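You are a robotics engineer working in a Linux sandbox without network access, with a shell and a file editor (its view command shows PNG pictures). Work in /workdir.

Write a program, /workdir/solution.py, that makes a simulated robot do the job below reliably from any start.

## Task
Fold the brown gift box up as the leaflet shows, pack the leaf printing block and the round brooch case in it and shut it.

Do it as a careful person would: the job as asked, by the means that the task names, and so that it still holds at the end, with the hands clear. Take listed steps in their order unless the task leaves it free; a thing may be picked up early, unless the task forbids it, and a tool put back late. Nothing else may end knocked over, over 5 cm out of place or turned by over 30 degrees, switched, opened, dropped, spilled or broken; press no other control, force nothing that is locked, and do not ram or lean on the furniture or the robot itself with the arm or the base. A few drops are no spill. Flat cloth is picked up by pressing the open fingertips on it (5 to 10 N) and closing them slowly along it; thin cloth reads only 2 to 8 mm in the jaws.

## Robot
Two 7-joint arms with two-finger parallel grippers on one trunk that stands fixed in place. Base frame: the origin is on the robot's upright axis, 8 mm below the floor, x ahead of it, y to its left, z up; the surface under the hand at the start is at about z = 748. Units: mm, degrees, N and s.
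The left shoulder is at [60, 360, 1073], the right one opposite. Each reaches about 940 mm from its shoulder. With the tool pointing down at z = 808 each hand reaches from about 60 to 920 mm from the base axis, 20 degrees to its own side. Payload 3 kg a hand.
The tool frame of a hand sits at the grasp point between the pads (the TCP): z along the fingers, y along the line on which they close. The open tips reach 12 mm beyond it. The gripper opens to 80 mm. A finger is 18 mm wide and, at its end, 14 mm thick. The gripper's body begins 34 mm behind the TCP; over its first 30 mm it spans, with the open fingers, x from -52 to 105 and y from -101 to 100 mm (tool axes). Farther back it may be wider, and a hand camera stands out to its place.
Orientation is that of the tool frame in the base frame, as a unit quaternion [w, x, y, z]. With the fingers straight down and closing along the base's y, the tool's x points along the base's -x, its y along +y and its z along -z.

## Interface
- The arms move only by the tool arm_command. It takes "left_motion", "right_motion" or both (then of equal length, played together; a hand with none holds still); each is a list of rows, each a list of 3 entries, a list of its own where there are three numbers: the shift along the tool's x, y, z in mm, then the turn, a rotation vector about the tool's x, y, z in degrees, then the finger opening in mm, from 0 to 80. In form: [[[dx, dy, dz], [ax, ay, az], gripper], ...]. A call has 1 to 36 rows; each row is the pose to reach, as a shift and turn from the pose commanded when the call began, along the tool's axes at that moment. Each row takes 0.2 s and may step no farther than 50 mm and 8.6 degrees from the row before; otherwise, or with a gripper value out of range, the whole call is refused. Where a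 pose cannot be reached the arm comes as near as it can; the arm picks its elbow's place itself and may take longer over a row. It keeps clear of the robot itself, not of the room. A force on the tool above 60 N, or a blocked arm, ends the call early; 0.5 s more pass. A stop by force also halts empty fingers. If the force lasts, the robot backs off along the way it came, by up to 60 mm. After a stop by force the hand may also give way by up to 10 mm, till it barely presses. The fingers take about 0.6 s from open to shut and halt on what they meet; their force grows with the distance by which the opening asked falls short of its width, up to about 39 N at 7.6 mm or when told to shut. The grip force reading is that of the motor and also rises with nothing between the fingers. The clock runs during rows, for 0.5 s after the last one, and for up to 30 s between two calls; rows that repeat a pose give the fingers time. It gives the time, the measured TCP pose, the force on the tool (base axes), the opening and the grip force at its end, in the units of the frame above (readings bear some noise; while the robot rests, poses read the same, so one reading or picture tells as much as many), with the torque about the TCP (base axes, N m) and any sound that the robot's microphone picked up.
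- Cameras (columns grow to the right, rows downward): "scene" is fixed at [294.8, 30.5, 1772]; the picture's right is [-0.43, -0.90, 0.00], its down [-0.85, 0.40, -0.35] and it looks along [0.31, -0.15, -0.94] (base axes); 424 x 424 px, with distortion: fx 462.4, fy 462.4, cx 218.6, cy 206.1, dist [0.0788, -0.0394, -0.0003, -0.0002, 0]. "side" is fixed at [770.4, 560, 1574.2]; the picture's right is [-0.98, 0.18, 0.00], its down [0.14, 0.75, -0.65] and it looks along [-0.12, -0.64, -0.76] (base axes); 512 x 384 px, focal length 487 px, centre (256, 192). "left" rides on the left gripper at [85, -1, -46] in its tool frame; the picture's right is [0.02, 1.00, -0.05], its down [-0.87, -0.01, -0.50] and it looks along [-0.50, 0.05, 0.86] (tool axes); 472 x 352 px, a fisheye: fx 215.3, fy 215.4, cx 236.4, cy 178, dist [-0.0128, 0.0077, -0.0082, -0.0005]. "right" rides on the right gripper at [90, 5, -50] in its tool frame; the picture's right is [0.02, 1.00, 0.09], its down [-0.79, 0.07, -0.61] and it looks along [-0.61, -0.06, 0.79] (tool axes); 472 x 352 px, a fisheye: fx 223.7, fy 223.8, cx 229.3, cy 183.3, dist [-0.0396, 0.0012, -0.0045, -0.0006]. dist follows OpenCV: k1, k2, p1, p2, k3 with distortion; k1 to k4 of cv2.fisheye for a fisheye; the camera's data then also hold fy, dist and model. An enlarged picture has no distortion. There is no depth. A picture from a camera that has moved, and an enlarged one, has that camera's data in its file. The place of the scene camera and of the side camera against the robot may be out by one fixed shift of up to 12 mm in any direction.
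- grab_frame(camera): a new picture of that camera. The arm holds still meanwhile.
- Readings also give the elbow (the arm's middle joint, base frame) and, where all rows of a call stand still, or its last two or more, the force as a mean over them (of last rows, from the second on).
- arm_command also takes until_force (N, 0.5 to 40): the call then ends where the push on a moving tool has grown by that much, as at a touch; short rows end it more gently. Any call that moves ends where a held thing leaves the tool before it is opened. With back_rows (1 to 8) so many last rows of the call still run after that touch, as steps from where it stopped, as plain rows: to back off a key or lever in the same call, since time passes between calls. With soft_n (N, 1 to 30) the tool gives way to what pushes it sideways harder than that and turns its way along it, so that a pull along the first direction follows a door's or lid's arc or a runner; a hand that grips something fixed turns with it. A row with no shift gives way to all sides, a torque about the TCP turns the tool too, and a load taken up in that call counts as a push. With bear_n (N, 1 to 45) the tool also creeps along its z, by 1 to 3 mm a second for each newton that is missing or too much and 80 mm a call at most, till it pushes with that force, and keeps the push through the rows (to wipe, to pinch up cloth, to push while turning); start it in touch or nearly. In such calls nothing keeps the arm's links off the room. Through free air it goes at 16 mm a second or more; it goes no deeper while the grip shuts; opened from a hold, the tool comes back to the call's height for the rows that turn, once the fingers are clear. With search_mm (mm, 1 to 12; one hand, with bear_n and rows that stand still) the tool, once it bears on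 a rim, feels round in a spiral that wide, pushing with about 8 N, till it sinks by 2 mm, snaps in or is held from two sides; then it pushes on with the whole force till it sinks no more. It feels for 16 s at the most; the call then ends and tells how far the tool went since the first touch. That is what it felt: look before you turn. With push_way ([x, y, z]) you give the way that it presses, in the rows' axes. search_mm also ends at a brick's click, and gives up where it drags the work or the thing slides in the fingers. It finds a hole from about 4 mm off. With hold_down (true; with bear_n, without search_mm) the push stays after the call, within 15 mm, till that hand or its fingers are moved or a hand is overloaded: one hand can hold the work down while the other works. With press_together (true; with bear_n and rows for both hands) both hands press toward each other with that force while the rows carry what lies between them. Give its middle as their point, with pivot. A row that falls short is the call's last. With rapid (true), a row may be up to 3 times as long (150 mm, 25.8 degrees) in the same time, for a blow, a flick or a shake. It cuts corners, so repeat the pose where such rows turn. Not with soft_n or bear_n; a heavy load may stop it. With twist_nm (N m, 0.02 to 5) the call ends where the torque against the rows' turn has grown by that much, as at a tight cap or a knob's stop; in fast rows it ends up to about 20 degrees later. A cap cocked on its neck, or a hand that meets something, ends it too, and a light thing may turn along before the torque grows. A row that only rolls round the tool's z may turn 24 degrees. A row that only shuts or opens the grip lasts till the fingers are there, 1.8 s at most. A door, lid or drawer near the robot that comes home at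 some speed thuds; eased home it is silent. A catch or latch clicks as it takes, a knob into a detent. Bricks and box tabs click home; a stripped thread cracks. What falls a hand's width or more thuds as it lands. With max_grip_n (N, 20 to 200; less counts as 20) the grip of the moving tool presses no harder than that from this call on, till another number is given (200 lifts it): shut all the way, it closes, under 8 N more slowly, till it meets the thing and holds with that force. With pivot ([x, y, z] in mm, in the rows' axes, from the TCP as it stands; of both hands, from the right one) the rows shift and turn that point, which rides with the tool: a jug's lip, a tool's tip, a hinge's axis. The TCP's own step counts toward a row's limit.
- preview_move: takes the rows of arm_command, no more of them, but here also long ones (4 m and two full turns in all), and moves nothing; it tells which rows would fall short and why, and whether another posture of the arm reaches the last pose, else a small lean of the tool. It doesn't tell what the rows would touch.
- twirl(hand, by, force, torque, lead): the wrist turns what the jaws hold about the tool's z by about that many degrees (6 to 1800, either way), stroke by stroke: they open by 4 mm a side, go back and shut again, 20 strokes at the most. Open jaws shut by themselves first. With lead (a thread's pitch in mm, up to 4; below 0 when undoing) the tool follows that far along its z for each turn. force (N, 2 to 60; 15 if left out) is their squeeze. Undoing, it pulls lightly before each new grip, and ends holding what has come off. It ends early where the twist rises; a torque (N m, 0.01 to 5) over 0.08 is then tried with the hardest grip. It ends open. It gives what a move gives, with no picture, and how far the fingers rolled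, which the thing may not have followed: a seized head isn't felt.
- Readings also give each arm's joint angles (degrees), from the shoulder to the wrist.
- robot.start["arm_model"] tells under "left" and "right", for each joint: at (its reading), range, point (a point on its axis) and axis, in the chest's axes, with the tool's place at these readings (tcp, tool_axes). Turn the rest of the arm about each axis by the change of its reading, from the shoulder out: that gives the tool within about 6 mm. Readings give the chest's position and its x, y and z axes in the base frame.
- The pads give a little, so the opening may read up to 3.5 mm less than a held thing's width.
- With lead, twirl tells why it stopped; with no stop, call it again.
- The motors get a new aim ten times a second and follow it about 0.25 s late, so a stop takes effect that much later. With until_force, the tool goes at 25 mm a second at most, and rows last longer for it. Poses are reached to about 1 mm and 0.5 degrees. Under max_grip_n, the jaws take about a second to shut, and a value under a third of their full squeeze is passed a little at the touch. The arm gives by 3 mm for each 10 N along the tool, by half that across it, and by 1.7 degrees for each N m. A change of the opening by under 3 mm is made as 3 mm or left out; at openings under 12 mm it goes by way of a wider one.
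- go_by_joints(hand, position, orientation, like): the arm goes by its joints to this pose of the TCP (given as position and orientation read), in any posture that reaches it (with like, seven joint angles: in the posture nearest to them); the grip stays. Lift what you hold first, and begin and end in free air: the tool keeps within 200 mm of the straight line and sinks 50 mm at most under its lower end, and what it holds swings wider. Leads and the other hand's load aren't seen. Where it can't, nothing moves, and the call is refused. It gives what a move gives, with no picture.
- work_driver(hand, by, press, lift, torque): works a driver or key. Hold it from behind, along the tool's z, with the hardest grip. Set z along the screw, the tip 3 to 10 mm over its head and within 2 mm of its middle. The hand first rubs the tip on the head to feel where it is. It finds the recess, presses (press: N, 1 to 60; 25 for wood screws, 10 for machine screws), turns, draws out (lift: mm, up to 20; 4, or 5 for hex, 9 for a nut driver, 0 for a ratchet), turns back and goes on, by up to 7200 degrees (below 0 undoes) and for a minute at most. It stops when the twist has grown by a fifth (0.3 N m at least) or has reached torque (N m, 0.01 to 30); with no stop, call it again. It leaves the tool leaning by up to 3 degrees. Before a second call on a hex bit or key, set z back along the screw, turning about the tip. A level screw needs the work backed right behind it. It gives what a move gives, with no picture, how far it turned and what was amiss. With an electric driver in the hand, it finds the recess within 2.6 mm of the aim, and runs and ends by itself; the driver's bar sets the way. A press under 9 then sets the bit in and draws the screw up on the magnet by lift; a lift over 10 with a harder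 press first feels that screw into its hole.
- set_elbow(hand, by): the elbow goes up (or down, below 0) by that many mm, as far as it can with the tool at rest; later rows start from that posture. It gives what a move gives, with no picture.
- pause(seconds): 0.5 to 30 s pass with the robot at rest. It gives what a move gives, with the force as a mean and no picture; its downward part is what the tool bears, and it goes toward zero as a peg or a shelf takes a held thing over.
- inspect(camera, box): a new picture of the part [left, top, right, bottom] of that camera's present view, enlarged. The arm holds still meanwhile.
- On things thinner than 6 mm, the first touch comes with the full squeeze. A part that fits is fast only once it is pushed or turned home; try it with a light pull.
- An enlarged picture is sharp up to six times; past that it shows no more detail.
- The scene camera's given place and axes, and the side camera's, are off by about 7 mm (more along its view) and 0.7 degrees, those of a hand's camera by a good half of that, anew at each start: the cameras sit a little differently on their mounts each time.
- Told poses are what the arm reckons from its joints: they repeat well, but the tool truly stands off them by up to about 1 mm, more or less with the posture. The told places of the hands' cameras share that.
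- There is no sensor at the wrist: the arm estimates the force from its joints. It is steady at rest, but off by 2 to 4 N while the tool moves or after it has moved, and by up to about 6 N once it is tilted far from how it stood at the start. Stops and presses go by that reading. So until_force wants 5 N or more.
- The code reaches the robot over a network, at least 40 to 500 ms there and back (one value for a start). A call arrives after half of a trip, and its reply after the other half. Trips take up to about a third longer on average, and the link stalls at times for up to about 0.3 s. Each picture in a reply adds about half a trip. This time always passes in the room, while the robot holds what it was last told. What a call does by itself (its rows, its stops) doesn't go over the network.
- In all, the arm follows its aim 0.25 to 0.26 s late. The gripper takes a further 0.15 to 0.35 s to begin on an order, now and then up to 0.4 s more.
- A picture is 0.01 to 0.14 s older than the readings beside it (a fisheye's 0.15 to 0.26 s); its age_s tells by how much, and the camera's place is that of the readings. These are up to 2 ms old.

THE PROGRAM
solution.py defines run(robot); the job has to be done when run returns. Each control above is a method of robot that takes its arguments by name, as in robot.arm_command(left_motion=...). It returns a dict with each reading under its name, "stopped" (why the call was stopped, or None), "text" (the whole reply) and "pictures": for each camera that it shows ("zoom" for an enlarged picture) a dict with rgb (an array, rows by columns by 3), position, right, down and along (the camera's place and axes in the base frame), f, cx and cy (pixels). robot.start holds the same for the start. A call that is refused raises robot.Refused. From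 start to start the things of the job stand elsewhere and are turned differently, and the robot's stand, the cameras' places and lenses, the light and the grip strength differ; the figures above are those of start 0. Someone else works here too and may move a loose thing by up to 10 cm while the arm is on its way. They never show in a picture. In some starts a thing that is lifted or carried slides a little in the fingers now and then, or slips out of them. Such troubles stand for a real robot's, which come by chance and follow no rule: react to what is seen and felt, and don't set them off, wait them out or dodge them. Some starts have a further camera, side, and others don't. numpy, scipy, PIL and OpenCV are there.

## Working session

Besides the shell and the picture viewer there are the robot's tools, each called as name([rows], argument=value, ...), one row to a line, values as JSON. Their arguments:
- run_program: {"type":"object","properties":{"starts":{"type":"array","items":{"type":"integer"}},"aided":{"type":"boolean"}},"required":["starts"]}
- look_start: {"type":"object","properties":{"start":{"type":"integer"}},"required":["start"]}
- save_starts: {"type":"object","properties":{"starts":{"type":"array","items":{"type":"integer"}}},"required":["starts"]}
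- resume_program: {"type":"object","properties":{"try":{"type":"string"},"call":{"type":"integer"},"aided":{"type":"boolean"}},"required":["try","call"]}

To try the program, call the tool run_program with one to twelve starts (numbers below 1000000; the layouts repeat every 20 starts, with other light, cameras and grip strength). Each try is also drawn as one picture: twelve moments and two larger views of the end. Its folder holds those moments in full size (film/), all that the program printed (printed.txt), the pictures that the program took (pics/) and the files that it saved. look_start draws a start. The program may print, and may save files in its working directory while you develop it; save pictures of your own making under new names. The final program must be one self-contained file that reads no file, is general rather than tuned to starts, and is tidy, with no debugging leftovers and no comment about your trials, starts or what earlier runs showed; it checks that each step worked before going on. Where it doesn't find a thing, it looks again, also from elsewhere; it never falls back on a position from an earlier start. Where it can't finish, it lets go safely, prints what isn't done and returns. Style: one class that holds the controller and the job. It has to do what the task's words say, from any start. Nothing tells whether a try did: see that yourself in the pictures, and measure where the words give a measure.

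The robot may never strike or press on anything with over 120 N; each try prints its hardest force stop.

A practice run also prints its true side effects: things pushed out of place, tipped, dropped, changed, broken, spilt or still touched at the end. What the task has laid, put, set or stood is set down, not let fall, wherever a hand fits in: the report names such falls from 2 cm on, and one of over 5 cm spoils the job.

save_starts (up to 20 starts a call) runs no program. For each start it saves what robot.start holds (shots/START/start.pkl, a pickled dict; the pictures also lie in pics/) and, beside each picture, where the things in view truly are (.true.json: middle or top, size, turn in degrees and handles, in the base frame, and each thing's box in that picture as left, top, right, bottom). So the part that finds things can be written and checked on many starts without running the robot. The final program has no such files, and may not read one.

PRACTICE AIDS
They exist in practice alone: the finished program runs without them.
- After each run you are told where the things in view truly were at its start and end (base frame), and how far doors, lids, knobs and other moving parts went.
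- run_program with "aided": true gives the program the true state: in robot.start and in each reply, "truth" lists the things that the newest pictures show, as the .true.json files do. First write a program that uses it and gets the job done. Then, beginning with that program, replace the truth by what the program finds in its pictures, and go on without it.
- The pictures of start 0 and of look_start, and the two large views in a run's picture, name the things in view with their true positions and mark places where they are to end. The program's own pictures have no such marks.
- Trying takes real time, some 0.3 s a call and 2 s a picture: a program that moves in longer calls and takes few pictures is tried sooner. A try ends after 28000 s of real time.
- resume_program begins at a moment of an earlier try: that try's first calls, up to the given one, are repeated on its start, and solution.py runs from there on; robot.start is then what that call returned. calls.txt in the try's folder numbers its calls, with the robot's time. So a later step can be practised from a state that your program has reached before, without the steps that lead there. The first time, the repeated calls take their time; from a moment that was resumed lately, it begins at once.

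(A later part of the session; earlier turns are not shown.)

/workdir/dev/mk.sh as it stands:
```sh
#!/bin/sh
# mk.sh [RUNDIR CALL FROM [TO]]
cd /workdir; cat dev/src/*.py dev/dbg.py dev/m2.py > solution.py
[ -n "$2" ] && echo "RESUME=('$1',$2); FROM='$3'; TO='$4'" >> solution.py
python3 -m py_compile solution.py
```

```bash
cd /workdir && cat dev/src/e_fold.py
```

```text
    # ---------------------------------------------------------------- folding

    def hold(self, hand, y, lean=15, opening=80, height=110):
        """Pin the card to the table at y with two fingertips, the wrist leaning to the hand's own side."""
        own = HANDS[hand]

        def at(z):
            return self.key((0, y, z), tool(-90 * own, 0, lean * own), opening, (9, 0, TIP))

        self.travel(hand, self.key((0, y + 25 * own, 115), tool(-90 * own, 0, 8 * own), opening), height)
        self.swing_elbow(hand, 34)
        self.travel(hand, at(8))
        self.pinning.add(hand)
        z = -6
        for _ in range(3):
            self.move(hand, [at(z)], 4)
            if self.force(hand)[2] > 30:
                break
            z -= min((34 - self.force(hand)[2]) / 2.4, 7)

    def hold_wall(self, lean):
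        """Pin the tray down by the top of its front wall."""
        def at(z):
            return self.key((0, 83, z), tool(-90, 0, lean), 50, (1, 0, TIP))

        self.travel('left', self.key((0, 110, 130), tool(-90), 50))
        self.swing_elbow('left', 45)
        self.travel('left', at(57))
        self.pinning.add('left')
        self.move('left', [at(41)], 4)

    def lag(self, hand, way):
        """How far a hand stays behind its aim along a way (base axes); this grows with what it pushes against."""
        return (self.aim[hand][0] - self.measured(hand)[0]) @ unit(way)

    def lift_edge(self, hand, name, effort):
        """Get a panel off the table: push on its cut edge with a finger and lead it up."""
        def pad(out, z):
            if name in ENDS:
                return self.key((0, way * (crease + out), z), tool(), 0, (0, -14 * way, TIP))
            return self.key((way * (crease + out), y, z), tool(90, 2.5 * way, -22), 80, (9, -40 * way, TIP))

        def at(angle, push, dz=0.):
            return pad((width - push) * cos(angle) + .9 * sin(angle), 1.5 + (width - push) * sin(angle) - .9 * cos(angle) + dz)

        if name in ENDS:
            way, (crease, width), sink, lag = HANDS[hand], ENDS[name], -.5, 4.2
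        else:
            way, (crease, width, y, _), sink, lag = name[1], WALLS[name[0]], -1.5 - .6 * name[1], 5.3
        sink, lag = sink - effort / 2, lag + .7 * effort
        self.travel(hand, at(0, -7, 4))
        self.move(hand, [at(0, -7, sink), at(0, 5, sink)], 2.5)
        push = 5 + np.clip(1.3 * (lag - self.lag(hand, at(0, 1)[0] - at(0, 0)[0])), -1, 7)
        self.move(hand, [at(0, push, sink)] * 2 + [at(angle, push + angle / 55) for angle in range(4, 61, 4)])
        self.move(hand, [pad(.64 * width + 6, .77 * width + 7), pad(.77 * width + 12, .64 * width + 11)], 8)
        self.folds[name] = 15

    @staticmethod
    def on_panel(width, angle, inset=10., gap=0.):
        """(outward, up) from a crease to where a fingertip bears on the outside of a panel that stands at that angle."""
        if angle > 90:
            return (width - inset) * cos(angle) + 1.5 * sin(angle), 1.5 + (width - inset) * sin(angle) - 1.5 * cos(angle)
        return (width * cos(angle) + 1.5 * sin(angle) + gap - 2 * min(1, (90 - angle) / 30),
                max(6.5, 1.5 + width * sin(angle) - 1.5 * cos(angle) - inset))

    def overfold(self, hand, at, start, top):
        """Push a panel over to the angle top and keep it there while its crease takes the set."""
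        self.travel(hand, at(start, 12))
        self.move(hand, [at(angle) for angle in np.linspace(start, top, 18)])
        self.wait(SET_TIME)
        self.move(hand, [at(angle) for angle in np.linspace(top, .45 * top, 7)])

    def fold_wall(self, name, top):
        def at(angle, gap=0.):
            out, z = self.on_panel(width, angle, gap=gap)
            return self.key((side * (crease + out), y, z), tool(90, 0, -18), 76, (9, -38 * side, TIP))

        side, (crease, width, _, y) = name[1], WALLS[name[0]]
        self.overfold('right', at, self.folds[name], top)
        self.folds[name] = top * self.kept

    def lift_panels(self, hand, names, eye):
        """Lift panels till a look from above y = eye shows that they all stand off the table."""
        for effort in (0, 1, 2, 3, 4, 2, 3):
            for name in names:
                if self.folds.get(name, 0) < 13:
                    self.lift_edge(hand, name, effort)
                    self.locate(hand, eye, names)
            if all(self.folds[name] >= 13 for name in names):
                return
        raise RuntimeError('a panel does not come off the table')

    def set_walls(self, names, eye, wanted):
        """Overfold both sides or both wings till they rest at about the wanted angle."""
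        for name in names:
            for _ in range(3):
                top = min(wanted / self.kept, 162)
                self.fold_wall(name, top)
                self.locate('right', eye, names)
                if self.folds[name] > .4 * top:
                    self.kept = self.folds[name] / top
                if self.folds[name] > wanted - 4:
                    break
            if self.folds[name] < wanted - 15:
                raise RuntimeError(f'a {name[0]} does not stay up')

    def fold_sides(self):
        self.hold('left', 62, 22)
        self.locate('right', -225)
        self.lift_panels('right', SIDES, -225)
        self.hold('left', 167)
        self.locate('right', -210, SIDES)
        self.set_walls(SIDES, -210, 85)

    def turn_ear(self, hand, side):
        """Take an ear between the fingers and roll the hand about the ear's crease."""
        end = HANDS[hand]
        sense, crease, top = side * end, vec(side * 76.8, end * 78.3, 31), min(88 / self.kept, 156)
        middle = self.easy_roll(hand, placed(self.box, crease)) - self.box[3]
        roll = min((-270, -90, 90, 270), key=lambda r: abs(r + sense * 78 - middle))

        def at(angle, opening, out=0.):
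            place = crease + rot(Z, sense * angle) @ vec(0, end * 41, 0) + side * out * X
            return self.key(place, tool(roll + sense * angle), opening)

        start = self.folds.get(('ear', side, end), 0)
        out = 1 + 35 * cos(self.folds['side', side])
        self.travel(hand, at(start, 40, out + 2))
        self.move(hand, [at(start, 14, out)] * 2 + [at(start, 0, out / 2)] * 4)
        self.move(hand, [at(angle, 0) for angle in np.linspace(start, top, 21)], swing=8.5)
        self.wait(6)
        self.move(hand, [at(angle, 0) for angle in np.linspace(top, 85, 10)], swing=8.5)
        self.grip(hand, 30)
        self.folds['ear', side, end] = 86

    def fold_ears(self, hand):
        ears = [('ear', side, HANDS[hand]) for side in (1, -1)]
        if hand == 'left':
            self.hold('right', -168)
            self.locate(hand, 210, SIDES)
        for _ in range(3):
            for ear in ears:
                if self.folds.get(ear, 0) < 50:
                    self.turn_ear(hand, ear[1])
            self.locate(hand, 210 * HANDS[hand], SIDES + ears)
            if all(self.folds[ear] >= 50 for ear in ears):
                return
        raise RuntimeError('an ear does not stay in')

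    def pinch_end(self, hand, name):
        """Raise the last panel at the hand's end of the blank by 62 degrees and take it between the fingers."""
        def way(angle):
            return vec(0, end * cos(angle), sin(angle))

        def under(angle, along, opening, shift=(0, 0, 0)):
            place = vec(0, end * crease, 1.5) + along * way(angle) + 1.5 * way(angle - 90) + shift
            return self.key(place, tool(0, 0, end * angle * 28 / 62), opening, (0, end * opening / 2, TIP))

        end, (crease, width) = HANDS[hand], ENDS[name]
        self.locate(hand, end * (crease + 115))
        self.lift_panels(hand, [name], end * (crease + 115))
        self.travel(hand, under(22, width, width + 8, (0, end * 9, -7)))
        self.move(hand, [under(angle, width, width + 8, -2 * end * Y - 10 * way(90 - .45 * angle)) for angle in range(22, 63, 4)])
        self.move(hand, [under(62, width - 19, opening) for opening in (44, 36, 28, 20, 12, 3)], 4)
        self.grip(hand, 0)
        if self.reading[hand + '_width'] < 1:
            raise RuntimeError('the end of the blank is not between the fingers')

    def fold_front(self, hand='left'):
        """Pull the front wall up, then roll its top and the inner wall over the ears."""
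        def pulled(wall):
            inner = 62 + wall * 28 / 90
            place = vec(0, 81.5, 1.5) + rot(X, wall) @ (52.5 * Y) + rot(X, inner) @ (33 * Y)
            return self.key(place, tool(0, 0, 90 - inner), 0)

        def outer_pad(y, z, lean, opening):
            return self.key((0, y, z), tool(0, 0, lean), opening, (0, max(opening, 10) / 2, TIP))

        self.hold('right', -115)
        self.pinch_end(hand, 'inner')
        self.move(hand, [pulled(wall) for wall in np.linspace(0, 90, 16)])
        self.wait(SET_TIME)
        self.move(hand, [pulled(wall) for wall in np.linspace(90, 55, 6)])
        self.grip(hand, 34)
        self.move(hand, [outer_pad(*k, 34) for k in ((180, 105, 20), (210, 85, 25), (198, 45, 28))], 15)
        self.move(hand, [outer_pad(*k, 34) for k in ((142, 48, 30), (122, 46, 30), (101, 42, 30), (83, 40, 28), (83, 40, 10))], 5, 3)
        self.move(hand, [outer_pad(*k) for k in ((83, 34, 0, 30), (83, 16, 0, 28))], 5, 3)
        for opening in (18, 12, 0):
            self.move(hand, [outer_pad(83, 16, 0, opening)] * 3, 2)

    def lock_front(self, hand='left'):
        """Drag the pinched inner wall down, then press on the wall's top with the palm till both tabs click home."""
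        def inner_pad(y, z, lean, opening):
            return self.key((0, y, z), tool(0, 0, lean), opening, (0, -max(opening, 10) / 2, TIP))

        for more, opening in ((0, 16), (2, 13), (4, 16), (4, 11)):
            self.move(hand, [inner_pad(73, 15, 0, 0)] * 4 + [inner_pad(73, -more, 0, 0)], 2)
            self.move(hand, [inner_pad(73, 10, 0, 0)] + [inner_pad(73, 10, 0, opening)] * 3, 4)
            for y, z, lean in ((75, 4, -2), (76, -1, -4), (77, -5, -6), (78, -8, -8), (78, -10 - more, -10)):
                if self.force(hand)[2] < 40:
                    self.move(hand, [inner_pad(y, z, lean, opening)], 2)
            self.wait(5)
            self.move(hand, [inner_pad(73, 8, 0, opening)], 4)
            if self.clicks >= 2:
                break
        else:
            raise RuntimeError('the tabs do not click')
        self.move(hand, [inner_pad(63, 8, 0, 30)] * 3, 4)
        self.folds.update({name: 90 for name in ('front', 'top', 'inner', ('side', 1), ('side', -1), ('ear', 1, 1), ('ear', -1, 1))})

    def carry_tray(self, hand='left'):
        """Pull the tray by its front wall to where both hands reach the lid."""
        goal = self.choose_spot(LID_STAGE)
        self.move(hand, [self.key((0, 78, 25), tool(), 30)])
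        self.grip(hand, 4)
        self.park('right')
        self.box = goal
        self.move(hand, [self.key((0, 78, 26), tool(), 4)], 15, 4)
        self.grip(hand, 40)
        self.locate('right', -340)

    def raise_back(self, hand='right'):
        """Pull the back wall upright by the lid's flap, then lay the lid down again to fold its wings."""
        def way(angle):
            return vec(0, -cos(angle), sin(angle))

        def pulled(wall):
            flap = 62 + wall * 28 / 90
            return self.key(vec(0, -81.5, 1.5) + (202.2 + wall / 60) * way(wall) + 22 * way(flap), tool(0, 0, flap - 90), 0)

        self.elbows[hand] = 52
        self.swing_elbow(hand, 52)
        self.hold('left', -145, 12, 70)
        self.pinch_end(hand, 'flap')
        self.hold_wall(25)
        self.move(hand, [pulled(wall) for wall in np.linspace(3, 90, 25)])
        self.move(hand, [pulled(wall) for wall in np.linspace(87, -.5, 25)])
        self.move('left', [self.key(vec(0, -81.5, 0) + rot(X, angle) @ vec(0, 166, 52), tool(-90, 0, 25), 80, (1, 0, TIP))
                           for angle in range(0, 34, 2)])
        self.hold('left', -145, 12, 70, 170)
        self.grip(hand, 70)
        self.folds['flap'] = 50
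        self.locate(hand, -380, ['flap'])

    def fold_wings(self):
        self.lift_panels('right', WINGS, -400)
        self.hold('left', -145, 12, 42)
        self.locate('right', -400, WINGS)
        self.set_walls(WINGS, -400, 92)

    def fold_flap(self):
        """Fold the flap only so far that it will still spring against the front wall and keep the lid shut."""
        def at(angle, gap=0.):
            out, z = self.on_panel(40.5, angle, gap=gap)
            return self.key((0, -283.7 - out, z), tool(90, 0, -15), 30, (-9, 0, TIP))

        self.overfold('right', at, self.folds['flap'] - 15, 62 / self.kept)
        self.folds['flap'] = 62
        self.elbows['right'] = 0
        self.locate('right', -380, ['flap'])

    def stand_lid(self, hand='right'):
        """Push the back wall up again and crease the lid's hinge, so that the lid stands open off the table."""
        def way(angle):
            return vec(0, -cos(angle), sin(angle))

        def at_end(angle, radius, depth, lean):
            return self.key(vec(0, -81.5, 1.5) + radius * way(angle), tool(90, 0, -lean), 60, (-9, 0, TIP - depth))

        def on_lid(wall, lid, along, lean):
            place = vec(0, -81.5, 1.5) + 49 * way(wall) + along * way(lid) + 1.5 * way(lid - 90)
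            return self.key(place, tool(90, 0, -lean), 60, (-9, 0, TIP))

        self.hold_wall(30)
        self.folds['back'] = 5
        self.locate(hand, -380, ['back'])
        self.travel(hand, at_end(2, 222, 0, 18))
        self.move(hand, [at_end(*k) for k in ((2, 202, 0, 18), (10, 201, 10, 29), (20, 200, 17, 42), (32, 200, 25, 56))], 4, 3)
        way_up = [on_lid(*k) for k in ((40, 45, 130, 58), (52, 72, 125, 58), (54, 74, 45, 56), (72, 95, 47, 48))]
        self.move(hand, way_up + [on_lid(90, 115, 50, 40), on_lid(90, 125, 50, 34)], 6, 4)
        self.wait(SET_TIME)
        self.move(hand, way_up[::-1] + [on_lid(35, 35, 200, 50)], 10, 4)
        self.folds.update(back=45, lid=16)

    def roll_lid(self):
        """Roll the lid down with the right hand, one finger backing the wall, while the left tucks the flap in."""
        def behind(y, z, lean):
            return self.key((0, y, z), tool(0, 0, -lean), 80, (0, -40, TIP))

        def in_front(y, z):
            return self.key((0, y, z), tool(-90, 0, 40), 50, (-9, 0, TIP))

        self.hold_wall(40)
        self.travel('right', behind(-390, 15, 20))
        self.move('right', [behind(*k) for k in ((-325, 15, 20), (-261, 15, 37), (-184, 15, 54), (-120, 28, 58), (-83, 41, 58))], 8, 4)
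        self.move('right', [behind(-83, 41, 28)], 4, 2)
        self.pinning.clear()
        self.move('left', [in_front(105, 66), in_front(105, 82)], 8)
        self.move('left', [in_front(85, 82), in_front(64, 78)], 3)
        steps = np.r_[np.linspace((64, 78, 28), (67, 67, 22), 6)[1:], np.linspace((67, 67, 22), (71, 67, 14), 6)]
        self.play({'left': [in_front(y, z) for y, z, _ in steps], 'right': [behind(-83, 41, lean) for _, _, lean in steps]})
        self.move('left', [in_front(100, 70)], 6)
        self.move('right', [behind(-83, 41, 7)], 4, 1)
        self.wait(10)
        self.move('right', [self.shifted('right', (0, -10, 60))], 10)
        self.folds = {name: 90 for name in PANELS if name[0] != 'tab' and name != 'floor'}

    def shut_lid(self):
        for _ in range(3):
            self.roll_lid()
            self.park('right')
            self.wait(5)
            self.locate('left', 130, ['back', 'lid'], 330)
            if self.folds['back'] + self.folds['lid'] > 172:
                return self.park('left')
        raise RuntimeError('the lid does not stay shut')
```

```bash
cd /workdir && cat dev/src/f_pack.py dev/dbg.py dev/lg.sh dev/ed.py; dev/mk.sh
```

```text
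    # ---------------------------------------------------------------- packing

    def look_for(self, name, hand='left'):
        """Find one of the goods and look at it from straight above: its place and heading in the box frame."""
        for place in (60 + 240j, 180 + 200j, -40 + 380j, 120 - 20j, -100 + 60j):
            for height in (380, 260, 260, 260):
                roll = self.easy_roll(hand, placed(self.box, lifted(place, 0))) - self.box[3] - 70
                self.travel(hand, self.lookout(hand, lifted(place, height), roll, 12), 200)
                found = self.find_good(self.photograph(hand), name)
                if not found:
                    break
                if height < 300 and abs(found[0] - place) < 20:
                    return found
                place = found[0]
        raise RuntimeError(f'the {name} is not to be found')

    @staticmethod
    def choose_grip(name, lying):
        """How to take one of the goods: (the fingers' room beside the other one and the tray's walls, the hand's roll)."""
        def room(roll):
            corners = (vec(-9, 0, 9)[:, None] + 1j * (GOODS[name]['opening'] / 2 + vec(0, 7, 14))).ravel()
            fingers = middle + np.r_[corners, -corners] * np.exp(1j * np.radians(roll))
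            gaps = [abs(outside(fingers, 76.5, 78)) - 4]
            for other, (place, angle) in lying.items():
                own = (fingers - place) / np.exp(1j * np.radians(angle))
                if other != name:
                    gaps.append(outside(own, 40, 24) if other == 'block' else abs(own) - 28)
            return min(np.min(gaps), 12)

        middle, along = lying[name]
        rolls = [wrap(2 * along + 90) / 2 - 45] if name == 'block' else range(-150, 31, 10)
        roll = max(rolls, key=lambda roll: room(roll) - abs(roll + 80) / 50)
        return room(roll), roll

    def take_up(self, name, place, roll, hand='left'):
        """Go down over one of the goods, if it still lies there, and grip it. Tells whether it is in the hand."""
        def at(z):
            return self.key(lifted(place, z), tool(roll), GOODS[name]['opening'])

        self.travel(hand, at(105))
        found = self.find_good(self.photograph(hand), name)
        if found and abs(found[0] - place) > 14:
            return False
        self.move(hand, [at(60)], 12)
        if not self.touch(hand, at(-6)) or self.spot(hand)[2] > 15.5:
            return False
        self.move(hand, [at(self.spot(hand)[2] + 7)])
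        self.grip(hand, 0)
        return 5 < GOODS[name]['opening'] - self.reading[hand + '_width'] < 26

    def carry_to(self, place, roll, hand='left'):
        """Carry what the hand holds, low except over the tray, and lower it till it stands. Tells whether it is still held."""
        def at(where, z):
            return self.key(lifted(where, z), tool(roll), 0)

        here = self.spot(hand)
        far = here[1] > 150 > place.imag
        keys = [self.shifted(hand, ((45 if far else 73) - here[2]) * Z)]
        keys += [at(place.real + 150j, z) for z in (45, 73) if far] + [at(place, 73)] * 2
        if not self.move(hand, keys, 14, 6, may_stop=True):
            self.touch(hand, at(place, 0))
        self.wait(1)
        return self.reading[hand + '_width'] > 30

    def pack_one(self, name, place, roll, goal, hand='left'):
        """Bring one of the goods to a goal in the tray; tells whether it was set down there."""
        done = self.take_up(name, place, roll) and self.carry_to(goal, GOODS[name]['roll'])
        if done and self.spot(hand)[2] > 19:
            self.carry_to(place, roll)
            done = False
        self.grip(hand, min(self.reading[hand + '_width'] + 8, 80))
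        self.move(hand, [self.shifted(hand, 70 * Z)], 12)
        return done

    def pack_goods(self):
        def clear_of_the_lid(name):
            place, angle = lying[name]
            half = (29, 29) if name == 'case' else abs(rot(Z, angle)[:2, :2]) @ (40, 24)
            return abs(place.real) + half[0] < 66 and -80 + half[1] < place.imag < 66 - half[1]

        set_down = set()
        for _ in range(10):
            self.locate('left', 110, ['back', 'lid'], 330)
            lying = {name: self.look_for(name) for name in GOODS}
            grips = {name: self.choose_grip(name, lying) for name in GOODS}
            loose = [name for name in GOODS if not clear_of_the_lid(name) or name not in set_down and grips[name][0] > 0]
            if not loose:
                return
            name = max(loose, key=lambda name: min(grips[name][0], 4))
            set_down.discard(name)
            beside_case = 15 * (name == 'block' and clear_of_the_lid('case'))
            if self.pack_one(name, lying[name][0], grips[name][1], GOODS[name]['place'] + beside_case):
                set_down.add(name)
        raise RuntimeError('the goods do not go into the tray')


import pickle, traceback, glob
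np.set_printoptions(legacy='1.25',precision=1, suppress=True, linewidth=200)
AB={'left side':'Ls','right side':'Rs','left front ear':'Lfe','right front ear':'Rfe','left back ear':'Lbe','right back ear':'Rbe','front wall':'fw','wall top':'wt','inner wall':'iw','back wall':'bw','lid':'lid','left lid wing':'Lw','right lid wing':'Rw','lid flap':'fl'}
def truebox(T):
    if 'brown gift box' not in T: return np.full(4,np.nan)
    b=T['brown gift box']; P=[b['centre'][:2]];Q=[(0,0)]
    for k,q in (('front wall',(0,81.5)),('back wall',(0,-81.5)),('left side',(76.5,0)),('right side',(-76.5,0))):
        if k in T: P.append(T[k]['pivot'][:2]);Q.append(q)
    if all(abs(T[k]['now'])<3 for k in ('lid','back wall') if k in T):
        for k,q in (('lid',(0,-130.5)),('lid flap',(0,-283.7))):
            if k in T: P.append(T[k]['pivot'][:2]);Q.append(q)
    if len(P)<3: return vec(*b['centre'][:2],b['foot_top_z'][0],wrap(b['yaw']-180))
    P=np.array(P)@(1,1j);Q=np.array(Q)@(1,1j); r=((P-P.mean())*(Q-Q.mean()).conj()).sum(); r/=abs(r); o=P.mean()-r*Q.mean()
    return vec(o.real,o.imag,b['foot_top_z'][0],np.degrees(np.angle(r)))
class Spy:
    def __init__(s,robot): s.r=robot; s.start=robot.start; s.n=0; s.T={}; s.note(robot.start); s.job=None; s.states={}
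    def note(s,r):
        if r.get('truth'): s.T={t['name'].replace('brown gift box ',''):t for t in r['truth']}
        return r
    def __getattr__(s,k):
        def f(**kw):
            if s.job: s.states[s.n]=s.job.state()
            s.n+=1; return s.note(getattr(s.r,k)(**kw))
        return f
class Dbg(GiftBoxJob):
    SKIP=('robot','reading','lens','D','last','logf','clearance')
    def __init__(s,robot,resume=None):
        s.logf=open('log.txt','w'); s.last={}
        spy=Spy(robot)
        if resume:
            D=pickle.load(open(glob.glob(f'/workdir/runs/{resume[0]}/data.pkl')[0],'rb')); spy.start=D['start']
        super().__init__(spy); s.D={'start':spy.start,'views':[]}
        if resume:
            s.__dict__.update(pickle.loads(D['states'][resume[1]])); s.clearance=D['clearance']; spy.n=resume[1]; spy.states=D['states']; s.wait(.5)
        spy.job=s
    def state(s): return pickle.dumps({k:v for k,v in s.__dict__.items() if k not in s.SKIP})
    def short(s):
        out=[]; T=s.robot.T
        for k,a in AB.items():
            if k in T and abs(T[k]['now']-s.last.get(k,0))>=1: out.append(f"{a}={T[k]['now']:.0f}"); s.last[k]=T[k]['now']
        if 'brown gift box' in T:
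            e=s.box-truebox(T)
            if np.abs(e-s.last.get('e',99)).max()>1: out.append(f'err{e}'); s.last['e']=e
            if T['brown gift box']['tilt']!=s.last.get('t',0): s.last['t']=T['brown gift box']['tilt']; out.append(f"tilt{s.last['t']}")
        return ' '.join(out)
    def log(s,*a): print(s.robot.n,f"{s.reading['time_s']:.0f}s",*a,s.short(),file=s.logf,flush=True)
    def where(s):
        return '/'.join(f.name for f in traceback.extract_stack() if hasattr(GiftBoxJob,f.name) and f.name not in ('take','play','move','run','fit','__init__'))
    def take(s,r):
        super().take(r); w=s.where()
        if 'photograph' in w or ('swing_elbow' in w and not r['stopped'] and s.robot.n>20): return
        ex=' | '.join(l for l in r['text'].split('\n') if not l.startswith(('left_','right_','chest','time_s','hardest press','stops so far','left joints','right joints')) and 'as much as was asked' not in l)
        h=s.last.get('h',[])
        s.log(w,*[f"{k[0]}{s.spot(k)} F{s.force(k).round()} w{r[k+'_width']}"+s.elb(k) for k in h],ex[:150])
    def play(s,paths,*a,**k):
        s.last['h']=list(paths); return super().play(paths,*a,**k)
    def develop(s,h,p):
        s.D['views'].append(dict(n=s.robot.n,tag=s.where(),hand=h,pic=p,T=s.robot.T,state=s.state())); return super().develop(h,p)
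    def fit(s,views,creases=(),*a,**k):
        q=super().fit(views,creases,*a,**k)
        if a!=((12,6),): s.last.pop('e',0); s.log('  FIT',s.where(),s.box.round()[[0,1,3]],f"{q['all']:.2f}",*[round(s.folds[c]) for c in creases])
        return q
    def find_good(s,v,name):
        f=super().find_good(v,name); t=s.robot.T.get({'block':'leaf printing block','case':'round brooch case'}[name])
        tr=t and (np.round(flat((vec(*t['centre'])-s.box[:3])@rot(Z,s.box[3]))),round(wrap(t['yaw']-s.box[3]-180)),round(t['foot_top_z'][0]-s.box[2]),t['tilt'])
        s.log('GOOD',name,f and (np.round(f[0]),wrap(f[1])),tr); return f
    def lag(s,h,w):
        v=super().lag(h,w); s.log('LAG',round(v,1)); return v
    def balls(s,k):
        P,R=s.arm_chain(k,s.reading[k+'_joint angles']); zt=R[:,2]; W,O,E,S=P[5],P[7]-207.4*zt,P[3],P[0]
        u=unit(O-W); n=unit(np.cross(u,zt))*-HANDS[k]; f=rot(unit(np.cross(E-S,W-S)),12.13)@unit(W-E)
        B=[(W+n*80,52),(W+n*20,55),(W+n*95-f*55,38),(W+n*85-f*110,36),(W+n*50-f*170,52),(W-f*230,58),(W-f*320,60),(E,75),(O-zt*35,48),(O+zt*10,50),(O+zt*70,45)]
        B+=[(P[7]+R@vec(*p),r) for *p,r in [(0,y,-60,27) for y in (-75,-37,0,37,75)]+[(-35,0,-80,20),(87,0,-58,22)]]
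        al=unit(W-S); sd=unit(np.cross(Z,al))
        return np.array([b[0] for b in B]),np.array([b[1] for b in B]),HANDS[k]*heading(((E-S)@np.cross(al,sd),(E-S)@sd))
    def elb(s,k):
        L,R=s.balls('left'),s.balls('right'); D=np.linalg.norm(L[0][:,None]-R[0][None],axis=2)-L[1][:,None]-R[1][None]; D[11:,11:]=999
        A=L if k=='left' else R; sw=A[2]; J=s.reading[k+'_joint angles']; low=(A[0][:8,2]-A[1][:8]).min()-s.box[2]
        lo,hi=np.transpose(s.robot.start['arm_model'][k]['range']); m=np.minimum(J-lo,hi-J)
        q=[h for h in s.pinning if h!=k and s.force(h)[2]<25]
        return ((f' sw{sw:.0f}' if abs(sw-s.elbows[k])>15 else '')+(f' GAP{D.min():.0f}' if D.min()<25 else '')+(f' LOW{low:.0f}' if low<50 else '')
          +(f' LIM{m.argmin()+1}:{J[m.argmin()]:.0f}' if m.min()<8 else '')+''.join(f' WEAK{s.force(h)[2]:.0f}' for h in q))
    def dump(s):
        s.robot.states[s.robot.n]=s.state(); s.D['states']=s.robot.states; s.D['clearance']=getattr(s,'clearance',None); pickle.dump(s.D,open('data.pkl','wb'))
def run(robot):
    j=Dbg(robot,RESUME)
    try: main(j)
    except Exception as e:
        print('EXC',j.robot.n,repr(e)[:200]); j.log(traceback.format_exc())
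    finally: j.dump()
RESUME=None
#!/bin/sh
# lg.sh RUNDIRPREFIX from to [all]
awk -v a=${2:-0} -v b=${3:-9999} '$1>=a && $1<=b' /workdir/runs/$1*/log.txt | grep -v '^  ' | grep -v "${4}travel [lr]\[[^=]*w[0-9.]*  *$" | sed 's/  */ /g; s/\[ /[/g; s/\. / /g; s/\.\]/]/g; s/ \]/]/g; s/^\([0-9]*\) [0-9]*s \([a-z_]*\/\)*\([a-z_]*\)/\1 \3/; s/ {}//g; s/FIT [a-z_/]*/FIT/; s/hand out of reach, approached as far as the arm can/OOR/; s/-0 /0 /g; s/\.0\([] ]\)/\1/g' | sed "s/the held thing left the tool; the commanded pose is now the measured one/HELD/; s/stopped in row/row/" | cut -c1-${C:-150}
def sub(p,*pairs):
    p='/workdir/dev/'+p; s=open(p).read()
    for a,b in zip(pairs[::2],pairs[1::2]):
        assert s.count(a)==1,(s.count(a),a); s=s.replace(a,b)
    open(p,'w').write(s)
def fn(p,name,text):
    import re
    p='/workdir/dev/'+p; s=open(p).read(); a=s.index('    def '+name+'(')
    m=re.search(r'\n\n(    (def |@static|# ---)|$)',s[a:]); b=a+m.start()+1 if m else len(s)
    open(p,'w').write(s[:a]+text+s[b:])
```

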